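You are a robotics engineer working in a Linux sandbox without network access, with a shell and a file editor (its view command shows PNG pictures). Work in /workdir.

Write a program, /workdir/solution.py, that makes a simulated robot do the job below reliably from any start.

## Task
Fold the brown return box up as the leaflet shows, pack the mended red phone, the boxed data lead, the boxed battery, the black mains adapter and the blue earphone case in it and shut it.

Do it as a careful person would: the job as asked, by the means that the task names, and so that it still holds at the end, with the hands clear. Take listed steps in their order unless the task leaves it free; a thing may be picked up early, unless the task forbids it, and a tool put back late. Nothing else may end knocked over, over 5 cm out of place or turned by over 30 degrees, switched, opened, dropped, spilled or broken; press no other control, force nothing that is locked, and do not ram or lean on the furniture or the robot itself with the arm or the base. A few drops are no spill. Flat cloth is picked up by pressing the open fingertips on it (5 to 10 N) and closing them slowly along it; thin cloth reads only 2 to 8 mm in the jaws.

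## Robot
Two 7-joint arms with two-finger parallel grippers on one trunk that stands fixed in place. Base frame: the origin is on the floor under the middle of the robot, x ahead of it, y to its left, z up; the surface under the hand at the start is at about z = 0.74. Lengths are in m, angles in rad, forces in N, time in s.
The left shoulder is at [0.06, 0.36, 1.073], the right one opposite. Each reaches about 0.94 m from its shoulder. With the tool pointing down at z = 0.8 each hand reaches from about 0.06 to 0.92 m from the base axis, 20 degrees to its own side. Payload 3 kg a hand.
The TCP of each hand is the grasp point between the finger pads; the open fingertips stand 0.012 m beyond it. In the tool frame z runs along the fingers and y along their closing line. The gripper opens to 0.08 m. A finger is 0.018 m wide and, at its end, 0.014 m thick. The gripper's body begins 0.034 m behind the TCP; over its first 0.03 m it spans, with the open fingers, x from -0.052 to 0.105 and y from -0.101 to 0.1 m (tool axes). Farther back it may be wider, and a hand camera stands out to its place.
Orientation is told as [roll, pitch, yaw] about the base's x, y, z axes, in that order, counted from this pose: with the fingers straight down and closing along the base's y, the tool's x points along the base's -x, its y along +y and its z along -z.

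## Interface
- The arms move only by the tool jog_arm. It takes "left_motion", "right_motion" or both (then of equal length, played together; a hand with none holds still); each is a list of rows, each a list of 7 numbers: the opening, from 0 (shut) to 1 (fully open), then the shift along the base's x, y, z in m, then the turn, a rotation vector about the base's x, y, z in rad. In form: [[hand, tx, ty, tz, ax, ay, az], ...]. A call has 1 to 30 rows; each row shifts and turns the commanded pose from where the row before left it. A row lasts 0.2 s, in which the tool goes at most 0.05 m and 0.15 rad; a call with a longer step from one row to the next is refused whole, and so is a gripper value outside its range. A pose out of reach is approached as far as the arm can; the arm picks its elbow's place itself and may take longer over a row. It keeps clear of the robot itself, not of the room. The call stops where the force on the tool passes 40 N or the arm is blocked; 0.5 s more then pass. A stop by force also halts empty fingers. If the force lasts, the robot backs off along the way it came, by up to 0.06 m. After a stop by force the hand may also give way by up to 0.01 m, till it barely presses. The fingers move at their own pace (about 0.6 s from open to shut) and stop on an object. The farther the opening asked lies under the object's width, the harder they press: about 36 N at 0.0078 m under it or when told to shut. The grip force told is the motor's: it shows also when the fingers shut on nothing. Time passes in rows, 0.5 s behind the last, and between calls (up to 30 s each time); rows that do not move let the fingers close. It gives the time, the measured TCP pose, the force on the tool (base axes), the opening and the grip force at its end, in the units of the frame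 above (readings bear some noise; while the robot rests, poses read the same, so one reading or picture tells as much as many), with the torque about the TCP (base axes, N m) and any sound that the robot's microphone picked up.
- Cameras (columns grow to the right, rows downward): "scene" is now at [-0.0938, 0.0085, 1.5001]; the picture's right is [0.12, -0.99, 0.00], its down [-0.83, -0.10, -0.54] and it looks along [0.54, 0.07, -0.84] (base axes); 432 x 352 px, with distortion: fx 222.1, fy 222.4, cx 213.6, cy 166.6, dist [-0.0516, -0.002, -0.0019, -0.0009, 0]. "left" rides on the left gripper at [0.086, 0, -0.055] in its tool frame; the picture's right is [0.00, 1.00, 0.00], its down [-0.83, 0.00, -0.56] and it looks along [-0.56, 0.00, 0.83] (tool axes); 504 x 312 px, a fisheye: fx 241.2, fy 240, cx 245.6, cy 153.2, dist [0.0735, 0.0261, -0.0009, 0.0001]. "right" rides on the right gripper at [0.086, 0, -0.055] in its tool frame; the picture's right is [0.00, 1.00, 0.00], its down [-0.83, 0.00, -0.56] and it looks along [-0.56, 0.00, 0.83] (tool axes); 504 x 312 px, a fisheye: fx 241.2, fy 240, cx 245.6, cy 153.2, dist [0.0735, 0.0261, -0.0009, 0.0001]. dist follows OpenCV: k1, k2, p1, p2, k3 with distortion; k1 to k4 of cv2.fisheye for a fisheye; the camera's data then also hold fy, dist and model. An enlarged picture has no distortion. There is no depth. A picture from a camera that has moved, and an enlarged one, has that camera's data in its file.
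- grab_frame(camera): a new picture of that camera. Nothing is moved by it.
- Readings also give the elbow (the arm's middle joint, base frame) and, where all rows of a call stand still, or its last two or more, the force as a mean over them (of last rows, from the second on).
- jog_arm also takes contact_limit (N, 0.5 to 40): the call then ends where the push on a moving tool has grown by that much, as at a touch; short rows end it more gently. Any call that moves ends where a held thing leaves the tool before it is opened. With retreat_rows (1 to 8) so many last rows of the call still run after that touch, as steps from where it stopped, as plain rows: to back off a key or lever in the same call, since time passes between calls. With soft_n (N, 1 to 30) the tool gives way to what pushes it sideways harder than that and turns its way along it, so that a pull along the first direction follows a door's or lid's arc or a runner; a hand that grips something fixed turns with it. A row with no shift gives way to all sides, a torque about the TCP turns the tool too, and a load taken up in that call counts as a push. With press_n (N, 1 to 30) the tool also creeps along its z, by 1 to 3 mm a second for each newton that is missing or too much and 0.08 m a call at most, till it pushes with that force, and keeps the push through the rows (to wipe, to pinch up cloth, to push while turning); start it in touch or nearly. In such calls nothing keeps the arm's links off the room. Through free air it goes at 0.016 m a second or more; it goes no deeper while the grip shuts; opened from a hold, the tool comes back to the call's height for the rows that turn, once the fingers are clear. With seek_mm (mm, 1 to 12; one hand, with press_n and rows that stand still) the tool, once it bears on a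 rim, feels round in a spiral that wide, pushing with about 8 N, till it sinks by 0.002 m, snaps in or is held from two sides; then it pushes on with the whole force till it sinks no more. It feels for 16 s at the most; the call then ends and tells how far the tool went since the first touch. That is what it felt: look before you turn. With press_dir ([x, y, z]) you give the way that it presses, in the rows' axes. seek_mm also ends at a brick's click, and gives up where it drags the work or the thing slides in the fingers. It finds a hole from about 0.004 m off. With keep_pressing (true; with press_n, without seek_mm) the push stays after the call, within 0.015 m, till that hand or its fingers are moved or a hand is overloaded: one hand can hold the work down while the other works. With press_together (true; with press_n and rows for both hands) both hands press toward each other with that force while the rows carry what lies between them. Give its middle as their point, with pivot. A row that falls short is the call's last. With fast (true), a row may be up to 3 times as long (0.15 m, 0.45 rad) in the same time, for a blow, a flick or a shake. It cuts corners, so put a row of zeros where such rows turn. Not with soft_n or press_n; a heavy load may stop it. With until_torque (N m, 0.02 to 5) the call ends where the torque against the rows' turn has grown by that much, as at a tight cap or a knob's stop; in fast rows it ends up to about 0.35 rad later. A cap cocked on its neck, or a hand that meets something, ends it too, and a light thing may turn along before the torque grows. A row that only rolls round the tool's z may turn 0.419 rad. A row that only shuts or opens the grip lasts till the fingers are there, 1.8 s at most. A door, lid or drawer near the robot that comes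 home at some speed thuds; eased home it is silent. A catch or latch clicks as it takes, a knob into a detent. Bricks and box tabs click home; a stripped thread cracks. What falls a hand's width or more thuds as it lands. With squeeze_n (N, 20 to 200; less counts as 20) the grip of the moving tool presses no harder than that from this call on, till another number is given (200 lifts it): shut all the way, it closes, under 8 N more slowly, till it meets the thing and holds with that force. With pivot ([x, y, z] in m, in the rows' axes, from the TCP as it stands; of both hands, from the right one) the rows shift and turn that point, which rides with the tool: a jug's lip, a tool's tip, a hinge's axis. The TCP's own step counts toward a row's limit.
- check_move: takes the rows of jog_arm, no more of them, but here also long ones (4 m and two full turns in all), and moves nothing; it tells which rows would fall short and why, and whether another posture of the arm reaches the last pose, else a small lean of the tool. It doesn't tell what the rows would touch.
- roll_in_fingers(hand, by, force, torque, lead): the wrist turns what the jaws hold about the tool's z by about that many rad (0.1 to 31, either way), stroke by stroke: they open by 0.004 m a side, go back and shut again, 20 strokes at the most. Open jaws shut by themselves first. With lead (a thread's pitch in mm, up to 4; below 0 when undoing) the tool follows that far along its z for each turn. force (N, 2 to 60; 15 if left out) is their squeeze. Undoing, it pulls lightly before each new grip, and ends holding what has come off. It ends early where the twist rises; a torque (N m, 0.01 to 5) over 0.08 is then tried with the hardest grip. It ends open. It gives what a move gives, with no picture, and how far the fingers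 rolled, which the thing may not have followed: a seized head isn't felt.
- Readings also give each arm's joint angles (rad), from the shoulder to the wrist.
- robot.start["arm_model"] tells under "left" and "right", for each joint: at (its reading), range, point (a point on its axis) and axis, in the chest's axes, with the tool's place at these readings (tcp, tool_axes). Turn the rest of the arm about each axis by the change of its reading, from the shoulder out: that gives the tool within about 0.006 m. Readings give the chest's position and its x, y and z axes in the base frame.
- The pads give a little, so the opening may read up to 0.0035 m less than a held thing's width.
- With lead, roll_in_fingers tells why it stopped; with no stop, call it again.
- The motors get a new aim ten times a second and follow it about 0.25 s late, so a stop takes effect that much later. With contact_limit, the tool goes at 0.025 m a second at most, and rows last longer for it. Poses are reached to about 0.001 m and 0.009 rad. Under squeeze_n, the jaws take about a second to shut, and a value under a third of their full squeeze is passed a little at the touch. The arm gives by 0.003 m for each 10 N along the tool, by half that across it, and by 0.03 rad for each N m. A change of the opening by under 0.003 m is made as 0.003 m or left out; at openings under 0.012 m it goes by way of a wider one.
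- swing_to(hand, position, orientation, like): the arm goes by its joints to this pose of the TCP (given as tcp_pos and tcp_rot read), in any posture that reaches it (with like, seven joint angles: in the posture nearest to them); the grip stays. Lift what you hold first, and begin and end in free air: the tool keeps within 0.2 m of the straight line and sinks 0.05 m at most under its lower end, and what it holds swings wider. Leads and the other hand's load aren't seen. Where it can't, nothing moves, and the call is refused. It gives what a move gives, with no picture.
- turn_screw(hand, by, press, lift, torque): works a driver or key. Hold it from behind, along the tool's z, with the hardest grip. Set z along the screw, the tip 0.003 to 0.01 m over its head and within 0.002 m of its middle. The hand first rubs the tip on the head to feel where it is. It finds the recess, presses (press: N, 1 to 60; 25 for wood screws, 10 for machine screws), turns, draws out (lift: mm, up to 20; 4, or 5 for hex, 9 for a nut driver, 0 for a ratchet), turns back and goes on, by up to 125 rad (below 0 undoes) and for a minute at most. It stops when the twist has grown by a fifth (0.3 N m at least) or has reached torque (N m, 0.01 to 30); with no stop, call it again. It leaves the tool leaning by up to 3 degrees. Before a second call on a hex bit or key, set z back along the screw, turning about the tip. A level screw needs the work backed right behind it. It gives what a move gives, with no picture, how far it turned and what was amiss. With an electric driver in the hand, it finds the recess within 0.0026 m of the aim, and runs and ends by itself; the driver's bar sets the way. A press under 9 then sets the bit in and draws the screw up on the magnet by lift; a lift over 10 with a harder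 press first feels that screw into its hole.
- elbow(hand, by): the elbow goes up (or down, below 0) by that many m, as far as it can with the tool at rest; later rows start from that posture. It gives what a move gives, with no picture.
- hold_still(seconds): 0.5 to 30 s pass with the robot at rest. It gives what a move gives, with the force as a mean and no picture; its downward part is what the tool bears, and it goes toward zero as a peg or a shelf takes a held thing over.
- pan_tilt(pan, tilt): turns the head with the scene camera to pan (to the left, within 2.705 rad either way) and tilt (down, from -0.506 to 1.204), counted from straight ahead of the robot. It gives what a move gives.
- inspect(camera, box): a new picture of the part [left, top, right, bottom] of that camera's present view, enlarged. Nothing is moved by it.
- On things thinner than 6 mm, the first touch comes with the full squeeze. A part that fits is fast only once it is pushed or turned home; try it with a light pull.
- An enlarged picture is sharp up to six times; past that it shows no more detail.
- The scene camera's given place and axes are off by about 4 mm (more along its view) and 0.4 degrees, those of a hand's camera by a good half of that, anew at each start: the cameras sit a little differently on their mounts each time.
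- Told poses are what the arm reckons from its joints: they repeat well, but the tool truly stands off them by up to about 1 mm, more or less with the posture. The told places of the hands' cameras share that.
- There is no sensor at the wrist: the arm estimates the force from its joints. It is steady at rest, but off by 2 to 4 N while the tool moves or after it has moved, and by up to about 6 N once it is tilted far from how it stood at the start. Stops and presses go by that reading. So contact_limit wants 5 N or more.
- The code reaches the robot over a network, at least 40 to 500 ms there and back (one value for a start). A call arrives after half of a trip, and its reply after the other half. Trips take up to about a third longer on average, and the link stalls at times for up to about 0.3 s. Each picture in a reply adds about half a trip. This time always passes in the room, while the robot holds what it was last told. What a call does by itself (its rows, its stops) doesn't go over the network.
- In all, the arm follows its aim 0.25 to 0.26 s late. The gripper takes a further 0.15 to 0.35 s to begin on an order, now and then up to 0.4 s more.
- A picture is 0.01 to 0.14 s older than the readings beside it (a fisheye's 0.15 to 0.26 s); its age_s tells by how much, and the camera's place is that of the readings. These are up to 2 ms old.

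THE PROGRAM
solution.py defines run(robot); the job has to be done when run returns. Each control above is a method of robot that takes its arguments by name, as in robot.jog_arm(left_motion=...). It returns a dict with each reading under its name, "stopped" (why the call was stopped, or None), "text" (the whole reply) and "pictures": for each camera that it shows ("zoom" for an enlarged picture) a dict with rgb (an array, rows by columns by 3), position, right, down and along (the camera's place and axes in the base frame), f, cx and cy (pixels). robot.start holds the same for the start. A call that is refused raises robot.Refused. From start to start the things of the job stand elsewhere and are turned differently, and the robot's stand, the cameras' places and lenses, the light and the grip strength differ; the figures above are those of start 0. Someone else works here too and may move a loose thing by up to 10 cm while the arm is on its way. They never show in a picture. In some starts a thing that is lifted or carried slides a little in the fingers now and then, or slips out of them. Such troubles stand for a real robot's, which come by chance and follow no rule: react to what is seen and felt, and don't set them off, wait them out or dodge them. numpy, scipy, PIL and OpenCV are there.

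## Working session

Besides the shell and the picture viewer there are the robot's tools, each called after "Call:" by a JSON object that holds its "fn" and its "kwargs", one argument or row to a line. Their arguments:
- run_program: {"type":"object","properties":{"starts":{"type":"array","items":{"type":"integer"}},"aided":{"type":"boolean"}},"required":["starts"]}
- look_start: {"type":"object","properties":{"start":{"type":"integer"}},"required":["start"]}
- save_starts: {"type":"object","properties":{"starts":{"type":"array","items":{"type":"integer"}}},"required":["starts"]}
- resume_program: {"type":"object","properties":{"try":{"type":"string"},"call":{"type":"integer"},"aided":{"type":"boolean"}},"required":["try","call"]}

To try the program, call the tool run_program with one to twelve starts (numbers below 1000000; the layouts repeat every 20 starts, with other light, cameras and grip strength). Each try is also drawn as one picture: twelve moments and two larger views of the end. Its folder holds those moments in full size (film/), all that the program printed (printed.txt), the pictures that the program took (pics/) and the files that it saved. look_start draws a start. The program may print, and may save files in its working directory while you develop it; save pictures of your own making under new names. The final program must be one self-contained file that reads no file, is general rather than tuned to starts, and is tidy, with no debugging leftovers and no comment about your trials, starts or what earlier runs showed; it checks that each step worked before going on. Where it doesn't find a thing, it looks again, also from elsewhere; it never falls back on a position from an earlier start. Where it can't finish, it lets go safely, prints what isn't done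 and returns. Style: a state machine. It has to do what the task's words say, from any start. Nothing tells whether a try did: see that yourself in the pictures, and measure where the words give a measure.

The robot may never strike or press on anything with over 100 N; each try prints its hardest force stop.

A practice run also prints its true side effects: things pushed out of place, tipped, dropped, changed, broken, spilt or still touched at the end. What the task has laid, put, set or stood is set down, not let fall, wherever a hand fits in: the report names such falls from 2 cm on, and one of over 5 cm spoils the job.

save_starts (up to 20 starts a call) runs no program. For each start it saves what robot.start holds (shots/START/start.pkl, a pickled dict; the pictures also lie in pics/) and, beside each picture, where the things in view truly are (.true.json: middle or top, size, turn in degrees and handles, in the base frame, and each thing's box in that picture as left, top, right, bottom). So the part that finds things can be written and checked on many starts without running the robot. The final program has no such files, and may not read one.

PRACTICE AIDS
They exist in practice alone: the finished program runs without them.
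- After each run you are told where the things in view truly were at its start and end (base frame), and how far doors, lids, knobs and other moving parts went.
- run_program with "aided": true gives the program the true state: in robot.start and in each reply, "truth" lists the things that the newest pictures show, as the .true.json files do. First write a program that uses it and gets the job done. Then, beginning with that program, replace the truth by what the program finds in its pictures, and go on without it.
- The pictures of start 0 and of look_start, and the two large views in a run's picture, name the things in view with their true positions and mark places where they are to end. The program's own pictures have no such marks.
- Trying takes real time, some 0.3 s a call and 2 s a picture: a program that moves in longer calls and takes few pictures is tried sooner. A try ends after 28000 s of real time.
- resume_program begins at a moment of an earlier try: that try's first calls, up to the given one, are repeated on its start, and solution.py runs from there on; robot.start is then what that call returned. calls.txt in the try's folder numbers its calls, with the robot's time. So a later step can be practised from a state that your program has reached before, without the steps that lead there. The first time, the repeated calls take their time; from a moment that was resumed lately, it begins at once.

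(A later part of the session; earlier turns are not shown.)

```bash
cd /workdir; cat src/g_job.py src/h_run.py
```

```text
# ---------------------------------------------------------------- the job

SPRING_BACK = 0.553     # a crease rests further in by this share of any further bending
ATTEMPTS = 4


class Job:
    """What is known of the bench, and the states of the job."""

    def __init__(self, robot):
        self.arms = Arms(robot)
        self.eyes = Eyes(robot, self.arms)
        self.box = self.tray = self.leaflet = self.table_edge = self.last_look = self.load = None
        self.bends = {}
        self.expect()

    # ---- looking

    def headroom(self):
        return 290 if self.box is None else max(140, self.box.corners()[:, 2].max() + 60)

    def survey(self):
        """Find the blank, the tray, the leaflet and the table's edge, and calibrate the cameras on the blank."""
        arms, eyes = self.arms, self.eyes
        arms.park(height=290)
        box = search_box(eyes.zoom_round(Frame(560, 100), 380), Box(520, 180, 0), 250, range(-60, 61, 3))
        views = [eyes.zoom(eyes.window(box.corners()))]
        box, share = fit_box(views, box)
        require(share > 0.5, "the blank isn't in sight")
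        for hand, v in (("left", 100), ("right", -100)):
            views += [eyes.from_above(hand, box.point((0, v, 0)), azimuth) for azimuth in (180, 0)]
            arms.park(hand, height=260)
        box, share = fit_box(views, box, mounts=eyes.mounts, reaches=(10, 5, 3, 3))
        require(share > 0.8, "the pictures of the blank disagree")
        eyes.balances.update({view.camera: view.white_balance(box) for view in views})
        bench = eyes.zoom_round(Frame(560, 100), 380)
        goods = [find_good(bench, good, Frame(box.x, box.y - 330), 280) for good in GOODS.values()]
        goods = [good.origin for good in goods if good]
        require(goods, "the goods aren't in sight")
        self.tray = find_tray(bench, Frame(*np.mean(goods, 0)[:2]))
        self.leaflet = find_leaflet(bench, Frame(box.x + 200, box.y))
        self.table_edge = find_table_edge(bench, Frame(box.x, 0))
        require(self.tray and self.leaflet, "the tray or the leaflet isn't in sight")
        self.box = box
        self.look()

    def rough_places(self, box):
        """Where to look for the box: at its last place, then where wider pictures or a hand's camera show it."""
        yield box
        yaws = box.yaw + np.arange(-45, 46, 3)
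        for reach in (150, 300):
            yield search_box(self.eyes.zoom_round(box, reach + 250), box, reach, yaws)
        view = self.eyes.from_above("left", box.origin, 180, 320)
        self.arms.park("left", height=320)
        yield search_box(view, box, 200, yaws)

    def expect(self, *creases, shapes=({},)):
        """Note which creases are about to move, and which shapes the box may have at the next look."""
        self.creases, self.shapes = creases, shapes

    def look(self):
        """Take the hands away, find the box anew and measure the creases that have moved."""
        self.arms.park(height=self.headroom())
        for place in self.rough_places(self.box.folded(self.shapes[0])):
            shapes = [self.box.folded(angles).moved(place.x, place.y, place.yaw) for angles in self.shapes]
            window = self.eyes.window(np.concatenate([shape.corners() for shape in shapes]))
            view = self.eyes.zoom(window)
            box, share = max((measure_box(view, shape, self.creases, self.table_edge) for shape in shapes), key=lambda fit: fit[1])
            if share > 0.65:
                self.box, self.last_look = box, (window, view)
                return self.expect()
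        raise Setback("the box isn't to be found")

    def reach(self, **goals):
        """Bring the hands over their places of work, and make sure that the box hasn't moved meanwhile."""
        self.arms.travel(self.headroom(), **goals)
        window, before = self.last_look
        require(not has_moved(self.box, before, self.eyes.zoom(window)), "the box has been moved")
        return Folder(self.arms, self.box)

    # ---- sliding the box

    def station(self, back_from_leaflet, from_tray):
        """A place for the box with room for the hands between it and the leaflet."""
        x = min(max(515, self.table_edge + 120), self.leaflet - back_from_leaflet)
        return Frame(x, tray_rim(self.tray)[:, 1].max() + from_tray)

    def slide_to(self, goal):
        """Take the box by a wall that stands and slide it to the goal."""
        arms, box = self.arms, self.box
        if np.linalg.norm(goal.origin - box.origin) < 8 and abs(box.yaw) < 3:
            return
        grip, azimuth, gap = ((0, -88, 50), 180, 40) if box.is_latched() else ((-112, 0, 50), -90, 64)
        self.reach(right=box.at(grip + 70 * UP, box.tool(azimuth), gap))
        arms.go("right", box.at(grip), step=25)
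        require(1.5 < arms.jaws("right", 0, squeeze=20) < 13, "the wall isn't in the jaws")
        path = []
        for share in (0.25, 0.5, 0.75, 1):
            x, y, _ = box.origin + share * (goal.origin - box.origin)
            self.box = box.moved(x, y + 0.4 * abs(box.yaw) * sin(180 * share), box.yaw * (1 - share))
            path.append(self.box.at(grip, self.box.tool(azimuth)))
        arms.go("right", *path, step=12, turn=1.7)
        arms.jaws("right", gap)
        self.look()
        require(np.linalg.norm(goal.origin - self.box.origin) < 12 and abs(self.box.yaw) < 4, "the box didn't slide along")

    # ---- folding

    def next_bend(self, name, usual, rest):
        """How far to bend a crease so that it comes to rest as wanted, judged by the last bend."""
        if name in self.bends and self.box.angles[name] > rest - 25:
            usual = self.bends[name] + (rest - self.box.angles[name]) / SPRING_BACK
        self.bends[name] = min(usual, 176)
        return self.bends[name]

    def set_to_work(self, hand, start, spot, rot, gap=0, force=25):
        """Bring a hand to the start of its stroke, and hold the card down at a spot with the other."""
        folder = self.reach(**{hand: start, OTHER[hand]: self.box.at(self.box.spot(*spot) + 105 * UP, rot, gap)})
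        folder.hold_down(OTHER[hand], *spot, force)
        return folder

    def over_edge(self, crease, length, rot):
        """A waypoint well above the place of a flat panel's edge."""
        return self.box.at((*crease.behind(0, length + 7)[:2], 100 + self.box.spot(0, FLAP_V)[2]), rot, 0)

    def raise_panel(self, name, hand, rot, hold, alongs, length, radius, bend, rest, seconds=0.5):
        """Pry a panel off the table and bend it past its place, while the other hand holds the card down."""
        angle = self.box.angles[name]
        if angle > rest - 8:
            return
        pry_at, bend_at = (Crease(name, along) for along in alongs)
        folder = self.set_to_work(hand, self.over_edge(bend_at if angle > 10 else pry_at, length, rot), *hold)
        if PANELS[name].parent == "lid":
            self.expect("back wall", name, shapes=[{name: rest}])
        else:
            self.expect(name, shapes=[{name: rest, **{ear: -15 for ear in PANELS if PANELS[ear].parent == name}}])
        if angle <= 10:
            folder.pry(hand, pry_at, length, 45)
            folder.drop_edge(hand, pry_at, length, 45)
        folder.overbend(hand, bend_at, length, radius, self.next_bend(name, bend, rest), angle > 45, seconds)
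        folder.ease_off(OTHER[hand], *hold[0])
        self.look()
        require(self.box.angles[name] > rest - 8, f"the {name} doesn't stand")

    def raise_side(self, side):
        if side == "near":
            hold = (40, 75), self.box.tool(180, 20, 8)
            self.raise_panel("near side", "right", self.box.tool(-90, -10), hold, (-20, -70), WALL, 48, 155, 87, 60)
        else:
            self.slide_to(self.station(285, 240))
            hold = (-50, -75), self.box.tool(0)
            self.raise_panel("far side", "left", self.box.tool(90), hold, (20, 75), WALL, 48, 156, 87, 60)

    def fold_ear(self, side, end):
        name = f"{side} {end} ear"
        if self.box.angles[name] > 78:
            return
        self.slide_to(self.station(285, 240) if side == "far" else self.station(160, 275))
        box, s, e = self.box, SIGN[side], SIGN[end]
        hand = "left" if end == "back" else "right"
        start = box.at((s * (SIDE_U + 4), e * (EAR_V + 50), 110), box.tool(90 * e, 0, 4 * s * e), 64)
        folder = self.set_to_work(hand, start, (10, -120 * e), box.tool(90 - 90 * e, 15, 5 - 5 * e))
        self.expect(name, shapes=[{name: 87}])
        folder.turn_ear(hand, side, end, 7 if name in self.bends else 8.8)
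        self.bends[name] = 170
        self.look()
        require(self.box.angles[name] > 78, f"the {name} isn't turned in")

    def latch_front(self):
        """Raise the front wall, roll it over the ears and press its tabs into the base."""
        if self.box.is_latched() and self.arms.clicks >= 2:
            return
        self.slide_to(self.station(160, 275))
        arms, box, u, length = self.arms, self.box, 62, 131.5
        rolled = sum(box.angles[name] for name in UNLATCHED[0]) > 130
        edge_height = box.place_of("inner wall", (0, -WALL_V - length, 0))[2]
        start = box.at((u, -110, 150), box.tool(180, 10, -25), 80) if rolled else box.at((u, -243, 100), box.tool(180, 10), 0)
        folder = self.set_to_work("right", start, (-20, 78), box.tool(180, 0, 12), force=20)
        self.expect(shapes=[LATCHED] + UNLATCHED)
        if not box.is_latched():
            arms.clicks = 0
        if rolled:
            folder.catch_wall("right")
        else:
            crease = Crease("front wall", u)
            folder.trace("right", [(u, -243, 30)], 20)
            if edge_height < 8:
                folder.pry("right", crease, length, 41, push=6)
                folder.drop_edge("right", crease, length, 41)
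            if edge_height < 25:
                folder.pry("right", crease, length, 18, push=5, start=6)
            folder.roll_over("right", u)
            folder.come_astride("right")
        folder.fold_inner_wall("right")
        for _ in range(3):
            if arms.clicks < 2:
                folder.rock_tabs_home("right")
        arms.jaws("right", 40)
        require(arms.clicks >= 2, "the tabs didn't click home")
        self.expect(shapes=[LATCHED])
        self.look()

    def raise_back(self):
        """Take the lid by its flap and swing it up till the back wall stands, while the right hand holds the box."""
        self.slide_to(self.station(175, 115))
        arms, box, crease = self.arms, self.box, Crease("flap", 20)
        folder = self.set_to_work("left", self.over_edge(crease, FLAP, box.tool(180)), (0, 176), box.tool(-90, -12), 40)
        self.expect("back wall", "flap", shapes=[OPEN, {"flap": 15}])
        if box.angles["flap"] <= 10:
            folder.pry("left", crease, FLAP + 1, 50)
            folder.drop_edge("left", crease, FLAP + 1, 50)
        folder.take_flap("left")
        arms.travel(right=box.at((-40, -88, 130), box.tool(180, -25), 40))
        arms.go("right", box.at((-50, -88, 80)), box.at((-40, -88, 54)), step=25)
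        require(7 < arms.jaws("right", 0, squeeze=40) < 14, "the front wall isn't in the jaws")
        folder.swing_lid("left")
        arms.jaws("right", 40)
        self.box = box.folded(OPEN)
        self.look()
        require(self.box.angles["back wall"] > 12, "the back wall hasn't come up")

    def fold_wing(self, side):
        self.slide_to(self.station(270 if side == "far" else 175, 115))
        box = self.box
        if side == "near":
            hold = (28, 312), box.tool(180, 20, 8)
            self.raise_panel("near wing", "right", box.tool(-90, -10), hold, (235, 218), WING, 43, 168, 87)
        else:
            hold = (-76, 220), box.tool(0, 20)
            self.raise_panel("far wing", "left", box.tool(90), hold, (275, 285), WING, 43, 168, 87)

    def fold_flap(self):
        if self.box.spot(0, FLAP_V)[2] < 70:      # the lid has sunk too low to be brought over
            self.raise_back()
        self.slide_to(self.station(175, 115))
        hold = (0, 176), self.box.tool(-90, -12), 40
        self.raise_panel("flap", "left", self.box.tool(180), hold, (35, 35), FLAP + 1, 43, 124, 58)

    # ---- packing

    def locate(self, name):
        """Find a good on the tray, else in the box or round about; tells its frame."""
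        eyes, good, box, tray = self.eyes, GOODS[name], self.box, self.tray
        self.arms.park("right", height=self.headroom())
        searches = [(False, tray, 170), (True, box, 120), (False, tray, 270), (True, tray, 200), (False, box, 250)]
        for from_above, around, reach in searches:
            view = eyes.from_above("right", around.origin, 270) if from_above else eyes.zoom_round(around, reach + 40)
            place = find_good(view, good, around, reach)
            if place:
                return place
            self.arms.park("right", height=self.headroom())
        raise Setback(f"the {name} isn't to be found")

    def is_packed(self, good, place):
        """Whether the good lies in the box and leaves room for the wings and the flap."""
        u, v, _ = self.box.local(place.point(good.footprint())).T
        return np.abs(u).max() < 106 and -79 < v.min() and v.max() < 90

    def grip_on(self, good, place):
        """The frame in which the jaws take a good across its width."""
        return Frame(place.x, place.y, self.tray.yaw - 90 if good.is_round else 270 + wrap(2 * (place.yaw - 270)) / 2)

    def hover_over(self, name, place):
        """Bring the open right hand over a good; tells its frame, and points that the goods around it cover."""
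        good = GOODS[name]
        for _ in range(3):
            grip = self.grip_on(good, place)
            self.arms.travel(130, right=grip.at((0, 0, 110), grip.tool(0), good.width + 16))
            view = self.eyes.grab("right")
            place = find_good(view, good, grip, 110)
            require(place, f"the {name} isn't under the hand")
            if np.linalg.norm(place.origin - grip.origin) < 15:
                break
        others = [(other, find_good(view, other, place, 130)) for other in GOODS.values() if other is not good]
        return place, np.array([point for other, at in others if at for point in at.point(other.footprint())]).reshape(-1, 3)

    def draw_clear(self, good, grip, neighbours):
        """Slide a hemmed-in good, with the fingertips on its top, to the nearest spot where the jaws have room."""
        arms = self.arms
        bounds = np.r_[neighbours, tray_rim(self.tray)]

        def margin(shift):
            return room(grip, good.length, good.width, bounds - shift)

        shifts = [distance * vec(cos(a), sin(a), 0) for distance in range(8, 81, 4) for a in range(0, 360, 15)]
        shift = next((shift for shift in shifts if jaw_room(good, grip, neighbours - shift) > 8
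                      and all(margin(shift * k / 5) >= min(6, margin(0)) for k in range(1, 6))), None)
        require(shift is not None, "there is no room for the jaws")
        arms.go("right", grip.at((0, 0, TRAY_FLOOR + good.height + TIP + 4), grip.tool(0), 8), step=25)
        require(arms.lower("right", good.height + TIP - 4, force=4), "the fingers have met nothing")
        arms.go("right", BASE.at(arms.aim["right"][0] + shift), step=4)
        arms.go("right", BASE.at(arms.aim["right"][0] + 20 * UP), step=10)
        return Frame(*(grip.origin + shift)[:2], grip.yaw)

    def pick(self, name, place):
        """Take a good as deep as the tray allows; where the rim is in a finger's way, the good is first drawn inwards."""
        arms, good = self.arms, GOODS[name]
        place, neighbours = self.hover_over(name, place)
        if jaw_room(good, self.grip_on(good, place), neighbours) < 3:
            place, _ = self.hover_over(name, self.draw_clear(good, self.grip_on(good, place), neighbours))
        grip, top, gap = self.grip_on(good, place), TRAY_FLOOR + good.height, good.width + 16
        arms.go("right", grip.at((0, 0, top + TIP + 4), grip.tool(0)), step=25)
        for _ in range(4):
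            spans_rim = room(grip, 18, gap + FINGER, tray_rim(self.tray)) < 0
            blocked = arms.lower("right", (TRAY_RIM if spans_rim else TRAY_FLOOR) + TIP + 1)
            height = arms.pos("right")[2]
            require(top + TIP - height > 7, f"a finger has landed beside the {name}")
            arms.go("right", grip.at((0, 0, height + blocked)))
            require(abs(arms.jaws("right", 0, squeeze=20) - good.width) < 5, f"the {name} isn't in the jaws")
            self.load = good
            if height < TRAY_RIM + TIP - 2.5:
                break
            pull = np.clip(jaw_room(good, grip, neighbours), 10, 20) * np.sign(grip.local(self.tray.origin)[1])
            grip = Frame(*grip.point((0, pull, 0))[:2], grip.yaw)
            arms.go("right", grip.at((0, 0, height + 1)), step=4)
            gap = arms.jaws("right", good.width + 9)
        require(arms.width("right") < good.width + 5, f"the {name} can't be taken deep enough")
        arms.go("right", grip.at((0, 0, height + 10)), step=5)

    def put_down(self, height):
        """Lower what the right hand holds to that height, or till it rests on something, and let go of it."""
        self.arms.lower("right", height)
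        self.arms.jaws("right", self.load.width + 8)
        self.load = None

    def pack(self, name):
        arms, box, good = self.arms, self.box, GOODS[name]
        place = self.locate(name)
        if self.is_packed(good, place):
            return
        self.pick(name, place)
        u, v = good.berth
        azimuth = 0 if u < 0 else 180
        arms.go("right", BASE.at((*arms.aim["right"][0][:2], 95)),
                box.at((u, v, 95), box.tool(azimuth, 0, 9 * np.sign(u * -v))), box.at((u, v, 38)), step=30)
        self.put_down(22)
        arms.go("right", box.at((u, v, 120), box.tool(azimuth)), step=20)
        place = find_good(self.eyes.grab("right"), good, Frame(*box.point((u, v, 0))[:2]), 40)
        require(place and self.is_packed(good, place), f"the {name} isn't in its place in the box")

    def check_contents(self):
        """Look into the box and pack whatever isn't lying there."""
        view = self.eyes.from_above("right", self.box.origin, 270)
        for name, good in GOODS.items():
            place = find_good(view, good, self.box, 110)
            if not (place and self.is_packed(good, place)):
                self.pack(name)

    # ---- shutting

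    def shut_lid(self):
        """Bring the lid over with the left gripper's body, tuck the flap in with the right fingers and press the lid home."""
        self.look()
        arms, box = self.arms, self.box

        def finger(v, z, u=0, gap=None):
            return box.at((u, v - 13.4, z + 7.3), box.tool(-90, -25), gap)

        def body(v, z):
            flare = 14 + 12.4 * min(1, (111.5 - z) / 40)
            return box.at((-35, v + BODY_END, z - BODY_FOOT), box.tool(180), 80 if v > 52 else min(80, 2 * (v + 5 - flare)))

        _, v, z = box.place_of("flap", PANELS["flap"].hinge) - PANELS["back wall"].hinge
        radius, drop = np.hypot(v, z), np.clip(z - 49, 5, 69)
        arc = [(WALL_V + radius * cos(a), max(51, radius * sin(a) - drop)) for a in np.linspace(np.degrees(np.arctan2(z, v)), 60, 5)]
        self.reach(left=body(arc[0][0] + 45, 290), right=finger(-112, 123, -35, 80))
        arms.go("right", finger(-102, 42, -35))
        arms.go("right", finger(-94.5, 42, -35), step=4)
        arms.swing("left", body(arc[0][0] + 45, 150), [-1.0, 0.5, 0.7, 2.55, -1.0, 0.4, 0.6])
        arms.go("left", body(arc[0][0] + 25, 51))
        self.expect("lid", "back wall", shapes=[SHUT, AJAR])
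        over = arc + [(150, 118), (120, 108), (108, 106), (93, 106), (80, 104), (70, 101), (61, 94)]
        arms.go("left", *(body(*place) for place in over), step=12)
        arms.go("right", finger(-130, 50, -35), finger(-165, 120, gap=0), finger(-135, 165))
        arms.go("left", body(55, 89), body(50, 83), body(50, 80), step=3)
        arms.go("right", finger(-125, 175), finger(-92, 170))
        tuck = ((-92, 150), (-92, 135), (-90, 122), (-85, 112), (-78, 104), (-72, 98))
        arms.go("right", *(finger(*place) for place in tuck), step=6)
        arms.move(left=[body(49, 76), body(48, 73), body(48, 70)],
                  right=[finger(-72, 89), finger(-74, 82), finger(-77, 76)], step=2)
        arms.go("right", finger(-92, 78), finger(-95, 112), finger(-52, 112), step=10)
        arms.go("right", finger(-52, 72), step=4)
        arms.go("left", box.at((-35, 175, 45)), box.at((-35, 190, 140)), step=10)
        arms.go("right", finger(-52, 100), step=10)
        self.look()
        require(self.box.angles["back wall"] + self.box.angles["lid"] > 174, "the lid isn't down")

    # ---- after a setback

    def let_go(self):
        """Free both hands and lift them off the work."""
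        arms = self.arms
        if self.load and abs(arms.width("right") - self.load.width) < 5:
            self.put_down(TIP + 2)
        self.load = None
        for hand in HANDS:
            if arms.pos(hand)[2] < 200:
                if arms.width(hand) > 1:
                    arms.jaws(hand, min(80, arms.width(hand) + 20))
                arms.go(hand, BASE.at(arms.aim[hand][0] + 70 * UP), step=15)

    def recover(self):
        self.let_go()
        if self.box:
            self.look()
        else:
            self.eyes.turn_head()


STATES = [("find the things", Job.survey),
          *((f"raise the {side} side", Job.raise_side, side) for side in ("near", "far")),
          *((f"turn in the {side} {end} ear", Job.fold_ear, side, end) for side in ("far", "near") for end in ("back", "front")),
          ("roll the front wall over", Job.latch_front),
          ("raise the back wall", Job.raise_back),
          *((f"fold the {side} wing", Job.fold_wing, side) for side in ("far", "near")),
          ("fold the flap", Job.fold_flap),
          *((f"pack the {name}", Job.pack, name) for name in GOODS),
          ("check the contents", Job.check_contents),
          ("shut the lid", Job.shut_lid)]


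def run(robot):
    job = Job(robot)
    state, setbacks = 0, 0
    while state < len(STATES) and setbacks < ATTEMPTS:
        name, action, *arguments = STATES[state]
        try:
            if setbacks:
                job.recover()
            action(job, *arguments)
            state, setbacks = state + 1, 0
        except (Setback, robot.Refused) as setback:
            print(f"{name}: {setback}")
            setbacks += 1
    if state < len(STATES):
        with suppress(Setback, robot.Refused):
            job.let_go()
        print("Not done:", ", ".join(name for name, *_ in STATES[state:]))
```

```bash
cd /workdir; cat src/c_vision.py; cat build.py; cat x4.py
```

```text
# ---------------------------------------------------------------- seeing

MOUNT_SPREAD = {"scene": [4, 4, 6, 0.4, 0.4, 0.4], "left": [2, 2, 3, 0.25, 0.25, 0.25],
                "right": [2, 2, 3, 0.25, 0.25, 0.25]}
CARD_COLOUR = vec(1.22, 1, 0.74)
CARD_WARMTH = 0.175    # by how much (red - blue) / (red + green + blue) of card exceeds that of grey


class View:
    """A picture with its camera; `mount` is the camera's error: a shift and a turn in its own axes."""

    def __init__(self, camera, picture, mount, balance=1):
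        self.camera, self.picture = camera, picture
        self.rgb = (picture["rgb"] * balance).astype(np.float32)
        self.light = self.rgb.sum(2) + 3
        self.warmth = (self.rgb[..., 0] - self.rgb[..., 2]) / self.light
        self.set_mount(mount)

    def set_mount(self, mount):
        axes = np.array([self.picture[key] for key in ("right", "down", "along")], float).T
        self.eye = np.array(self.picture["position"]) * 1000 - UP * TABLE_Z + axes @ mount[:3]
        self.axes = axes @ cv2.Rodrigues(np.radians(mount[3:]))[0]

    def project(self, points):
        lens = self.picture
        x, y, z = np.moveaxis((points - self.eye) @ self.axes, -1, 0)
        if lens.get("model") == "fisheye":
            radius = np.maximum(np.hypot(x, y), 1e-9)
            angle = np.minimum(np.arctan2(radius, z), 1.5)
            scale = angle * np.polyval([*lens["dist"][::-1], 1], angle ** 2) / radius
            a, b = x * scale, y * scale
        else:
            a, b = x / z, y / z
            if lens.get("dist") is not None:
                k1, k2, p1, p2, k3 = lens["dist"]
                r2 = a * a + b * b
                gain = np.polyval([k3, k2, k1, 1], r2)
                a, b = (a * gain + 2 * p1 * a * b + p2 * (r2 + 2 * a * a),
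                        b * gain + 2 * p2 * a * b + p1 * (r2 + 2 * b * b))
        return np.stack([lens["f"] * a + lens["cx"], lens.get("fy", lens["f"]) * b + lens["cy"]], -1)

    def shows(self, pixels, margin=0):
        return ((pixels >= margin) & (pixels <= np.array(self.light.shape[::-1]) - 1 - margin)).all(-1)

    def plan(self, image, around, half, pitch, height=0):
        """The image as a top view round a place: the rows count along x, the columns along y."""
        ticks = np.arange(-(half // pitch), half // pitch + 1) * pitch
        x, y = np.meshgrid(around.x + ticks, around.y + ticks, indexing="ij")
        return sample(image, self.project(np.stack([x, y, np.full(x.shape, height)], -1)))

    def silhouette(self, box):
        mask = np.zeros(self.light.shape, np.uint8)
        for name, (rot, shift) in box.faces(self.eye).items():
            fill(mask, self.project(PANELS[name].points @ rot.T + shift))
        return cv2.morphologyEx(mask, cv2.MORPH_CLOSE, np.ones((3, 3), np.uint8))

    def grey_level(self, box):
        """The warmth that grey has in this picture, told from the card."""
        inside = self.warmth[self.silhouette(box) > 0]
        return np.percentile(inside, 60) - CARD_WARMTH if inside.size else 0.0

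    def white_balance(self, box):
        """The gains that take the colour cast out of the picture, told from the card."""
        card = np.median(self.picture["rgb"][self.silhouette(box) > 0], 0)
        return CARD_COLOUR * card[1] / card

    def cardness(self, box):
        """+1 where the picture has the card's colour, -1 where it hasn't."""
        return np.clip((self.warmth - self.grey_level(box) - 0.1) / 0.04, -1, 1)


def sample(image, pixels):
    pixels = np.asarray(pixels, np.float32)
    grid = pixels if pixels.ndim == 3 else pixels[None]
    values = cv2.remap(image, grid[..., 0], grid[..., 1], cv2.INTER_LINEAR)
    return values if pixels.ndim == 3 else values[0]


def fill(mask, pixels, value=1):
    cv2.fillPoly(mask, [np.round(np.clip(pixels, -4000, 4000) * 16).astype(np.int32)], value, shift=4)


def best_match(plans, around, pitch, yaws, stencils, reach):
    """The frame within `reach` of `around` at which stencils(yaw), one for each plan, fit best, and its score."""
    middle = len(plans[0]) // 2
    span = min(middle, int(reach // pitch))
    window = slice(middle - span, middle + span + 1)
    best = None, -np.inf
    for yaw in yaws:
        scores = sum(cv2.filter2D(plan, -1, stencil, borderType=cv2.BORDER_CONSTANT)[window, window]
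                     for plan, stencil in zip(plans, stencils(yaw)))
        if scores.max() > best[1]:
            row, column = np.unravel_index(scores.argmax(), scores.shape)
            best = Frame(around.x + (row - span) * pitch, around.y + (column - span) * pitch, yaw), scores.max()
    return best


def mean_stencil(mask):
    return (mask / mask.sum()).astype(np.float32)


def band_round(mask, cells):
    return cv2.dilate(mask, cv2.getStructuringElement(cv2.MORPH_ELLIPSE, (2 * cells + 1, 2 * cells + 1))) - mask


def ramp(values, low, high):
    return np.clip((values - low) / (high - low), 0, 1).astype(np.float32)


def search_box(view, box, reach, yaws, pitch=5):
    """A rough place of the box within `reach` of the given one."""
    cells = 430 // pitch
    plan = view.plan(ramp(view.warmth, -0.02, 0.16), box, reach + 400, pitch)

    def stencils(yaw):
        mask = np.zeros((2 * cells + 1, 2 * cells + 1), np.uint8)
        for name, (rot, shift) in box.moved(box.x, box.y, yaw).placements().items():
            rays = PANELS[name].corners @ rot.T + shift - view.eye
            on_table = view.eye - rays * view.eye[2] / rays[:, 2:]
            fill(mask, (on_table - box.origin)[:, 1::-1] / pitch + cells)
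        return [mean_stencil(mask) - mean_stencil(band_round(mask, 4))]

    place, _ = best_match([plan], box, pitch, yaws, stencils, reach)
    return box.moved(place.x, place.y, place.yaw)


class Outline:
    """The points of the box's silhouette in a view, and where the picture shows them."""

    def __init__(self, view, box, reach):
        self.view = view
        mask = view.silhouette(box).astype(np.float32)
        self.points, normals = {}, []
        for name, (rot, shift) in box.faces(view.eye).items():
            panel = PANELS[name]
            points = panel.points @ rot.T + shift
            pixels = view.project(points)
            along = view.project(points + np.cross(UP, panel.normals) @ rot.T) - pixels
            normal = along[:, ::-1] * (1, -1) / np.linalg.norm(along, axis=1)[:, None]
            normal *= np.sign(((view.project(points + panel.normals @ rot.T) - pixels) * normal).sum(1))[:, None]
            keep = view.shows(pixels, reach + 2) & (sample(mask, pixels - 3 * normal) > 0.9)
            for distance in (2.5, 5):
                keep &= sample(mask, pixels + distance * normal) < 0.1
            self.points[name] = panel.points[keep]
            normals.append(normal[keep])
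        self.normals = np.concatenate(normals)
        self.seen = self.pixels(box)
        self.found = np.zeros(len(self.seen), bool)
        if len(self.seen):
            self._find_edges(box, reach)

    def _find_edges(self, box, reach):
        view = self.view
        offsets = np.arange(-reach - 2, reach + 2.1, 0.5)
        across = self.seen[:, None] + offsets[:, None] * self.normals[:, None]
        tint = (view.warmth - view.grey_level(box)) * view.light
        profile = cv2.GaussianBlur(sample(tint, across), (7, 1), 1.2)
        fall = profile[:, :-4] - profile[:, 4:]
        peak = (fall * (1 - 0.3 * np.abs(offsets[2:-2]) / reach))[:, 2:-2].argmax(1) + 2
        rows, near = np.arange(len(fall))[:, None], peak[:, None] + np.arange(-2, 3)
        weights = np.maximum(fall[rows, near] - 0.5 * fall[rows, peak[:, None]], 1e-6)
        self.seen = self.seen + self.normals * ((weights * offsets[near + 2]).sum(1) / weights.sum(1))[:, None]
        card = view.cardness(box)
        self.found = sample(card, self.seen - 3 * self.normals) - sample(card, self.seen + 3 * self.normals) > 0.8

    def pixels(self, box):
        return self.view.project(np.concatenate([self.points[name] @ rot.T + shift
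                                                 for name, (rot, shift) in box.faces(self.view.eye).items()]))

    def errors(self, box):
        return ((self.pixels(box) - self.seen) * self.normals).sum(1)[self.found]


def fit_box(views, box, loose=(), mounts=None, reaches=(10, 5, 3)):
    """Fit the box's place, the `loose` creases and, if given, the cameras' mounts to the silhouettes.

    Returns the box and the share of its silhouettes that the pictures bear out.
    """
    cameras = list(mounts or ())
    start = np.r_[box.x, box.y, box.yaw, [box.angles[name] for name in loose], np.zeros(6 * len(cameras))]
    spread = np.concatenate([[50, 50, 20], [3] * len(loose), *(MOUNT_SPREAD[camera] for camera in cameras)])

    def apply(values):
        for camera, mount in zip(cameras, values[3 + len(loose):].reshape(-1, 6)):
            mounts[camera] = mount
            for view in views:
                if view.camera == camera:
                    view.set_mount(mount)
        return box.moved(*values[:3]).folded(dict(zip(loose, values[3:])))

    def residuals(values):
        trial = apply(values)
        errors = np.concatenate([outline.errors(trial) for outline in outlines])
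        return np.r_[0.5 * np.sign(errors) * np.sqrt(np.log1p(errors ** 2)), (values - start) / spread]

    values = start
    for reach in reaches:
        outlines = [Outline(view, apply(values), reach) for view in views]
        values = least_squares(residuals, values, x_scale=spread, max_nfev=12).x
    box = apply(values)
    borne_out = sum((np.abs(outline.errors(box)) < 1.5).sum() for outline in outlines)
    return box, borne_out / max(1, sum(len(outline.found) for outline in outlines))


def cut_edges(view, box):
    """The pixels of those cut edges of the card that face the camera and aren't hidden."""
    placed = box.placements()
    points = np.concatenate([PANELS[name].points[PANELS[name].cut] @ rot.T + shift
                             for name, (rot, shift) in placed.items()])
    normals = np.concatenate([PANELS[name].normals[PANELS[name].cut] @ rot.T for name, (rot, _) in placed.items()])
    rays = view.eye - points
    rays /= np.linalg.norm(rays, axis=1)[:, None]
    clear = (rays * normals).sum(1) > 0.25
    for name, (rot, shift) in placed.items():
        origins, ways = (points - shift) @ rot, rays @ rot
        distance = (CARD / 2 - origins[:, 2]) / (ways[:, 2] + 1e-9)
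        clear &= (distance < 4) | ~PANELS[name].covers(origins + distance[:, None] * ways)
    return view.project(points[clear])


def measure_crease(view, box, name, table_edge):
    """The angle of one crease that explains the card's area and its corrugated cut edges best."""
    card = view.cardness(box)
    ripple = np.sqrt(np.maximum(cv2.cornerMinEigenVal(np.log(view.light + 30), 3), 0))
    ripple = cv2.GaussianBlur(ripple * (cv2.dilate(card, np.ones((5, 5))) > 0), (0, 0), 0.7)
    ripple = np.minimum(ripple / (np.median(sample(ripple, cut_edges(view, box))) + 0.01), 1.5)
    below_table = [(table_edge + x, box.y + y, 0) for x, y in ((10, -300), (10, 450), (-200, 450), (-200, -300))]
    fill(card, view.project(np.array(below_table)), 0)      # what shows there may be brown as well

    def score(angle):
        trial = box.folded({name: angle})
        return card[view.silhouette(trial) > 0].sum() + 30 * (sample(ripple, cut_edges(view, trial)) - 0.45).sum()

    return float(max(range(-10, 125, 2), key=score))


def measure_box(view, box, creases, table_edge):
    """As fit_box, but the given creases may be at any angle."""
    box, _ = fit_box([view], box)
    for name in creases:
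        box = box.folded({name: measure_crease(view, box, name, table_edge)})
    return fit_box([view], box, box.loose_creases(), reaches=(5, 3))


def has_moved(box, before, after):
    """Whether the box has left its place; where the arms hide most of its outline, card just outside of it tells."""
    refit, share = fit_box([after], box, reaches=(6, 3))
    if share > 0.35:
        return np.abs(refit.corners() - box.corners()).max() > 3.5
    was_card = cv2.dilate(before.cardness(box), np.ones((5, 5), np.uint8)) > -0.5
    is_card = after.warmth - before.grey_level(box) > 0.13
    fresh = cv2.erode((is_card & ~was_card).astype(np.uint8), np.ones((2, 2), np.uint8))
    return (fresh & band_round(before.silhouette(box), 10)).sum() > 100
#!/usr/bin/env python3
"""build.py final | dev [stop=N] [tries=N] [quiet] [resume=RUN:STATE] [extra=file]"""
import sys,glob,pickle
src=''.join(open(f).read() for f in sorted(glob.glob('/workdir/src/[a-z]_*.py')))
o=dict((a.split('=')+[1])[:2] for a in sys.argv[1:])
if 'dev' in o:
    res=None
    if 'resume' in o:
        r,k=o['resume'].split(':'); d=sorted(glob.glob(f'/workdir/runs/{r}*'))[0]; res=pickle.load(open(d+'/states.pkl','rb'))[int(k)]; print('try',d.split('/')[-1],'call',res['call'])
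    src+=open('/workdir/dev_hook.py').read()+f"STOP={o.get('stop',99)}; TRIES={o.get('tries',1)}; VERBOSE={'quiet' not in o}; PEEK={'peek' in o}; WATCH={o.get('watch',None)!r}; RESUME={res!r}; CALL0={res['call'] if res else 0}\n"
    if 'extra' in o: src+=open(o['extra']).read()
compile(src,'solution.py','exec'); open('/workdir/solution.py','w').write(src)
def show(job,robot):
    arms=job.arms; job.look()
    for name in GOODS:
        place=job.locate(name); job.pick(name,place); p,r=arms.aim['right']; p=p.copy()
        q=vec(520,-300,300)
        arms.go('right',BASE.at((*p[:2],200)),BASE.at(q,BASE.tool(300,-50)),BASE.at(q,BASE.tool(310,-100)),step=30)
        arms.wait(); job.eyes.zoom(job.eyes.window(q+vec(-60,0,60)*vec(1,0,1)*np.array([[1],[-1]])))
        arms.go('right',BASE.at(q,BASE.tool(300,-50)),BASE.at((*p[:2],200),r),BASE.at(p+10*UP),step=30); job.put_down(19); arms.go('right',BASE.at(p+80*UP),step=30)
OVERRIDE[12]=show
```

```bash
cd /workdir; ls runs/102_start27/pics | tail -30; tail -20 runs/102_start27/printed.txt; ls runs/103_start0/pics | tail; cat dv.py; cat dev_hook.py
```

```text
502_right.json
502_right.png
504_zoom.json
504_zoom.png
508_right.json
508_right.png
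534_right.json
534_right.png
536_zoom.json
536_zoom.png
540_right.json
540_right.png
561_zoom.json
561_zoom.png
563_zoom.json
563_zoom.png
567_right.json
567_right.png
571_zoom.json
571_zoom.png
573_zoom.json
573_zoom.png
577_right.json
577_right.png
581_zoom.json
581_zoom.png
583_zoom.json
583_zoom.png
588_right.json
588_right.png
pack the mains adapter: stopped in row 4 (right hand): the held thing left the tool; the commanded pose is now the measured one
pack the mains adapter: the mains adapter isn't under the hand
pack the mains adapter: the mains adapter isn't under the hand
pack the mains adapter: the mains adapter isn't under the hand
Not done: pack the mains adapter, pack the earphone case, check the contents, shut the lid
505_right.json
505_right.png
527_zoom.json
527_zoom.png
541_zoom.json
541_zoom.png
545_right.json
545_right.png
546_zoom.json
546_zoom.png
import glob,pickle,sys,time
exec(''.join(open(f).read() for f in sorted(glob.glob('/workdir/src/[a-g]_*.py'))))
from vis import montage
np.set_printoptions(precision=1,suppress=True,linewidth=200)
TN={'red phone':'mended red phone','data lead':'boxed data lead','battery':'boxed battery','mains adapter':'black mains adapter','earphone case':'blue earphone case'}
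def tname(n): return 'brown return box '+n.replace('near','left').replace('far','right').replace('wing','lid wing').replace('flap','lid flap')
class Shot: pass
def load(run):
    d=sorted(glob.glob(f'/workdir/runs/{run}*'))[0]; out={}
    for n,tag,cam,p,T,fresh,b,m in pickle.load(open(d+'/log.pkl','rb')):
        s=Shot(); s.n,s.tag,s.T,s.fresh,s.mounts=n,tag,T,fresh,m; s.view=View(cam,p,m[cam]); s.box=b and Box(*b); out[n]=s
    return out
def draw(view,box,scale=2):
    im=cv2.resize(view.picture['rgb'],None,fx=scale,fy=scale,interpolation=cv2.INTER_CUBIC)
    for name,(rot,shift) in box.placements().items():
        for x,y in view.project(PANELS[name].points@rot.T+shift): cv2.circle(im,(int((x+.5)*scale),int((y+.5)*scale)),1,(0,255,255),-1)
    return im


# ======== dev
import pickle, re, base64, zlib, sys, time
np.set_printoptions(precision=1, suppress=True, linewidth=200)
TN={'red phone':'mended red phone','data lead':'boxed data lead','battery':'boxed battery','mains adapter':'black mains adapter','earphone case':'blue earphone case'}
def tname(n): return 'brown return box '+n.replace('near','left').replace('far','right').replace('wing','lid wing').replace('flap','lid flap')
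class Spy:
    def __init__(s,robot):
        s.r=robot; s.start=robot.start; s.Refused=robot.Refused; s.n=CALL0; s.T={}; s.fresh={}; s.log=[]; s.tag=''; s.trace=open('trace.txt','w'); s.job=None
        s.take(robot.start)
    def take(s,r):
        if r.get('truth'):
            s.fresh={t['name']:t for t in r['truth']}; s.T.update(s.fresh)
    def __getattr__(s,name):
        f=getattr(s.r,name)
        def call(**k):
            s.n+=1; r=f(**k); s.take(r)
            b=s.job and s.job.box
            for c,p in r['pictures'].items():
                s.log.append((s.n,s.tag,k.get('camera'),p,dict(s.T),list(s.fresh),b and (b.x,b.y,b.yaw,dict(b.angles)),{c:m.copy() for c,m in s.job.eyes.mounts.items()}))
            if 'left_tcp_pos' in r:
                fr=b or BASE; t=f"{s.n} {s.tag[:14]} {name[:4]} t={r['clock']}"
                for h in HANDS:
                    if h+'_motion' in k or name!='jog_arm': t+=f" {h[0]}{fr.local(np.array(r[h+'_tcp_pos'])*1000-UP*740)} F{np.array(r[h+'_force'])@fr.axes} w{r[h+'_width']*1000:.1f}"
                extra=[l[:160] for l in r['text'].split('\n') if not re.match(r'(left_|right_|chest|head|clock|taken|stops so|\w+ joints allow)',l) and 'times; it has' not in l]
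                print(re.sub(r' +',' ',t),*extra,file=s.trace,flush=True)
                if WATCH and name=='jog_arm' and b and s.tag.startswith(WATCH) and LAST.get('armed',WATCH!='roll'):
                    s.job.eyes.zoom_round(Frame(*b.point((0,-60,0))[:2]) if WATCH=='roll' else b if WATCH=='shut' else Frame(*b.point((0,270,0))[:2]),125 if WATCH=='roll' else 170); t=s.box(); e=b.local(t.origin)
                    print('      ',*sorted(f"{''.join(w[0] for w in k[17:].split())}={x['now']}" for k,x in s.fresh.items() if 'now' in x and (WATCH!='roll' or 'back' not in k)),f'box {e[0]:.1f} {e[1]:.1f} {t.yaw-b.yaw:.1f}',file=s.trace,flush=True)
            return r
        return call
    def box(s):
        t=s.T.get('brown return box')
        if not t: return None
        yaw=t['yaw']; c=np.array(t['centre'][:2])*1000
        for k in ('lid flap','lid','back wall'):
            x=s.fresh.get('brown return box '+k)
            if x and 'brown return box' in s.fresh and x['pivot'][2]<0.745:
                d=np.array(x['pivot'][:2])*1000-c; yaw=np.degrees(np.arctan2(-d[0],d[1])); break
        return Frame(*c,yaw)
def say(*a):
    print(*a,file=SPY.trace,flush=True)
    if VERBOSE: print(*a)
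_look=Job.look
def look(job):
    creases=job.creases if len(job.shapes)<4 else tuple(UNLATCHED[0]); _look(job); t=SPY.box(); b=job.box
    if t:
        e=t.local(b.origin); A={n:(b.angles[n],SPY.fresh[tname(n)]['now']) for n in PANELS if tname(n) in SPY.fresh}
        say(f"  look@{SPY.n} ({b.x:.0f},{b.y:.0f},{b.yaw:.1f}) err {e[0]:.1f} {e[1]:.1f} {b.yaw-t.yaw:.1f} q={LAST.get(id(b),0):.2f}",*[f"{''.join(w[0] for w in n.replace('near','l').replace('far','r').split())}={a:.0f}/{x:.0f}" for n,(a,x) in A.items() if n in creases or abs(a-x)>5 or (n=='lid' and x>2)])
    else: say(f"  look@{SPY.n} ({b.x:.0f},{b.y:.0f},{b.yaw:.1f}) q={LAST.get(id(b),0):.2f}",*[f"{n}={b.angles[n]:.0f}" for n in creases])
Job.look=look
LAST={}
def peek(cls,name):
    f=getattr(cls,name)
    def g(self,*a,**k):
        r=f(self,*a,**k); b=SPY.job.box; LAST['armed']=True
        if PEEK:
            SPY.job.eyes.zoom_round(Frame(*b.point((0,-60,0))[:2]),125); t=SPY.box(); e=b.local(t.origin)
            print('  peek',name,*sorted(f"{''.join(w[0] for w in k[17:].split())}={x['now']}" for k,x in SPY.fresh.items() if 'now' in x and 'back' not in k),f'box {e[0]:.1f} {e[1]:.1f} {t.yaw-b.yaw:.1f}',file=SPY.trace,flush=True)
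        return r
    setattr(cls,name,g)
for _n in ('roll_over','fold_inner_wall'): peek(Folder,_n)
_travel=Arms.travel
def travel(arms,*a,**goals):
    _travel(arms,*a,**goals)
    if 0: print('    drift',*[f"{h[0]}{arms.pos(h)-arms.aim[h][0]} {np.degrees(Rotation.from_matrix(arms.rot(h)@arms.aim[h][1].T).as_rotvec())}" for h in HANDS if h in goals],file=SPY.trace)
Arms.travel=travel
_fit=fit_box
def fit_box(*a,**k):
    b,q=_fit(*a,**k); LAST['q']=q; LAST[id(b)]=q; print(f'    fit {b.x:.1f} {b.y:.1f} {b.yaw:.1f} q={q:.2f}',file=SPY.trace); return b,q
_fg=find_good
def find_good(view,good,*a,**k):
    f=_fg(view,good,*a,**k); n=[k for k,g in GOODS.items() if g is good][0]; t=SPY.T.get(TN[n])
    print(f'    good@{SPY.n} {n} {view.camera}',f and (f.origin[:2],round(float(f.yaw))),t and (np.array(t['centre'])*1000,t['yaw'],t['tilt']),file=SPY.trace)
    return f
def pack_state(job):
    d={k:v for k,v in vars(job).items() if k not in('arms','eyes','last_look','load','creases','shapes')}
    def plain(v):
        if isinstance(v,Box): return ('Box',float(v.x),float(v.y),float(v.yaw),{k:float(a) for k,a in v.angles.items()})
        if isinstance(v,Frame): return ('Frame',float(v.x),float(v.y),float(v.yaw))
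        if isinstance(v,dict): return {k:plain(x) for k,x in v.items()}
        if isinstance(v,np.generic): return v.item()
        return v
    return dict(job={k:plain(v) for k,v in d.items()},mounts={c:m.tolist() for c,m in job.eyes.mounts.items()},bal={c:(np.ones(3)*m).tolist() for c,m in job.eyes.balances.items()},
                aim={h:(p.tolist(),r.tolist()) for h,(p,r) in job.arms.aim.items()},gap={h:float(g) for h,g in job.arms.gap.items()})
def run(robot):
    global SPY
    if 'left_tcp_pos' not in robot.start: robot.start.update({k:v for k,v in robot.hold_still(seconds=0.5).items() if k!='pictures'}); globals()['CALL0']+=1
    SPY=robot=Spy(robot); job=SPY.job=Job(robot); state=setbacks=0; saved={}; t0=time.time()
    if RESUME:
        state=RESUME['state']
        def un(v):
            if isinstance(v,tuple) and v and v[0] in('Box','Frame'): return globals()[v[0]](*v[1:])
            if isinstance(v,dict): return {k:un(x) for k,x in v.items()}
            return v
        for k,v in RESUME['job'].items(): setattr(job,k,un(v))
        job.eyes.mounts={c:np.array(m) for c,m in RESUME['mounts'].items()}
        job.eyes.balances.update({c:np.array(m) for c,m in RESUME.get('bal',{}).items()})
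        job.arms.aim={h:(np.array(p),np.array(r)) for h,(p,r) in RESUME['aim'].items()}; job.arms.gap=RESUME['gap']
        if job.box and state not in OVERRIDE: job.look()
    try:
        while state<min(len(STATES),STOP) and setbacks<TRIES:
            name,action,*arguments=STATES[state]; SPY.tag=name
            if not setbacks: saved[state]=dict(pack_state(job),state=state,call=SPY.n); say(f'{state} {name} @{SPY.n}')
            try:
                if setbacks: job.recover()
                if state in OVERRIDE: OVERRIDE[state](job,robot)
                else: action(job,*arguments)
                state,setbacks=state+1,0
            except (Setback,robot.Refused) as e:
                t=f'!! {state} {name} @{SPY.n}: {str(e)[:150]}'; print(t); print(t,file=SPY.trace); setbacks+=1
                if setbacks>=TRIES:
                    print('   q',*[job.arms.reading[h+'_joint angles'] for h in HANDS])
                    if job.box: job.eyes.zoom(job.eyes.window(job.box.corners())); print('  ',{''.join(w[0] for w in k[17:].split()):t['now'] for k,t in SPY.fresh.items() if abs(t.get('now',0))>1})
        saved[state+100*bool(setbacks)]=dict(pack_state(job),state=state,call=SPY.n)
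        print(f'end state {state}/{len(STATES)} calls {SPY.n} clock {job.arms.reading["clock"]} real {time.time()-t0:.0f}')
    finally:
        pickle.dump(saved,open('states.pkl','wb')); pickle.dump(SPY.log,open('log.pkl','wb'))
OVERRIDE={}
```

```bash
cd /workdir; python3 - <<E
import cv2,numpy as np
d='runs/102_start27/pics/'
ims=[cv2.imread(d+n) for n in ('540_right.png','563_zoom.png','567_right.png','577_right.png')]+[cv2.imread('runs/103_start0/pics/'+n) for n in ('527_zoom.png','545_right.png')]
ims=[cv2.resize(i,(756,int(i.shape[0]*756/i.shape[1]))) for i in ims]
H=max(i.shape[0] for i in ims)
ims=[np.pad(i,((0,H-i.shape[0]),(0,0),(0,0))) for i in ims]
cv2.imwrite('v/m.png',np.vstack([np.hstack(ims[i:i+2]) for i in (0,2,4)]))
E
```

```text
(no output)
```

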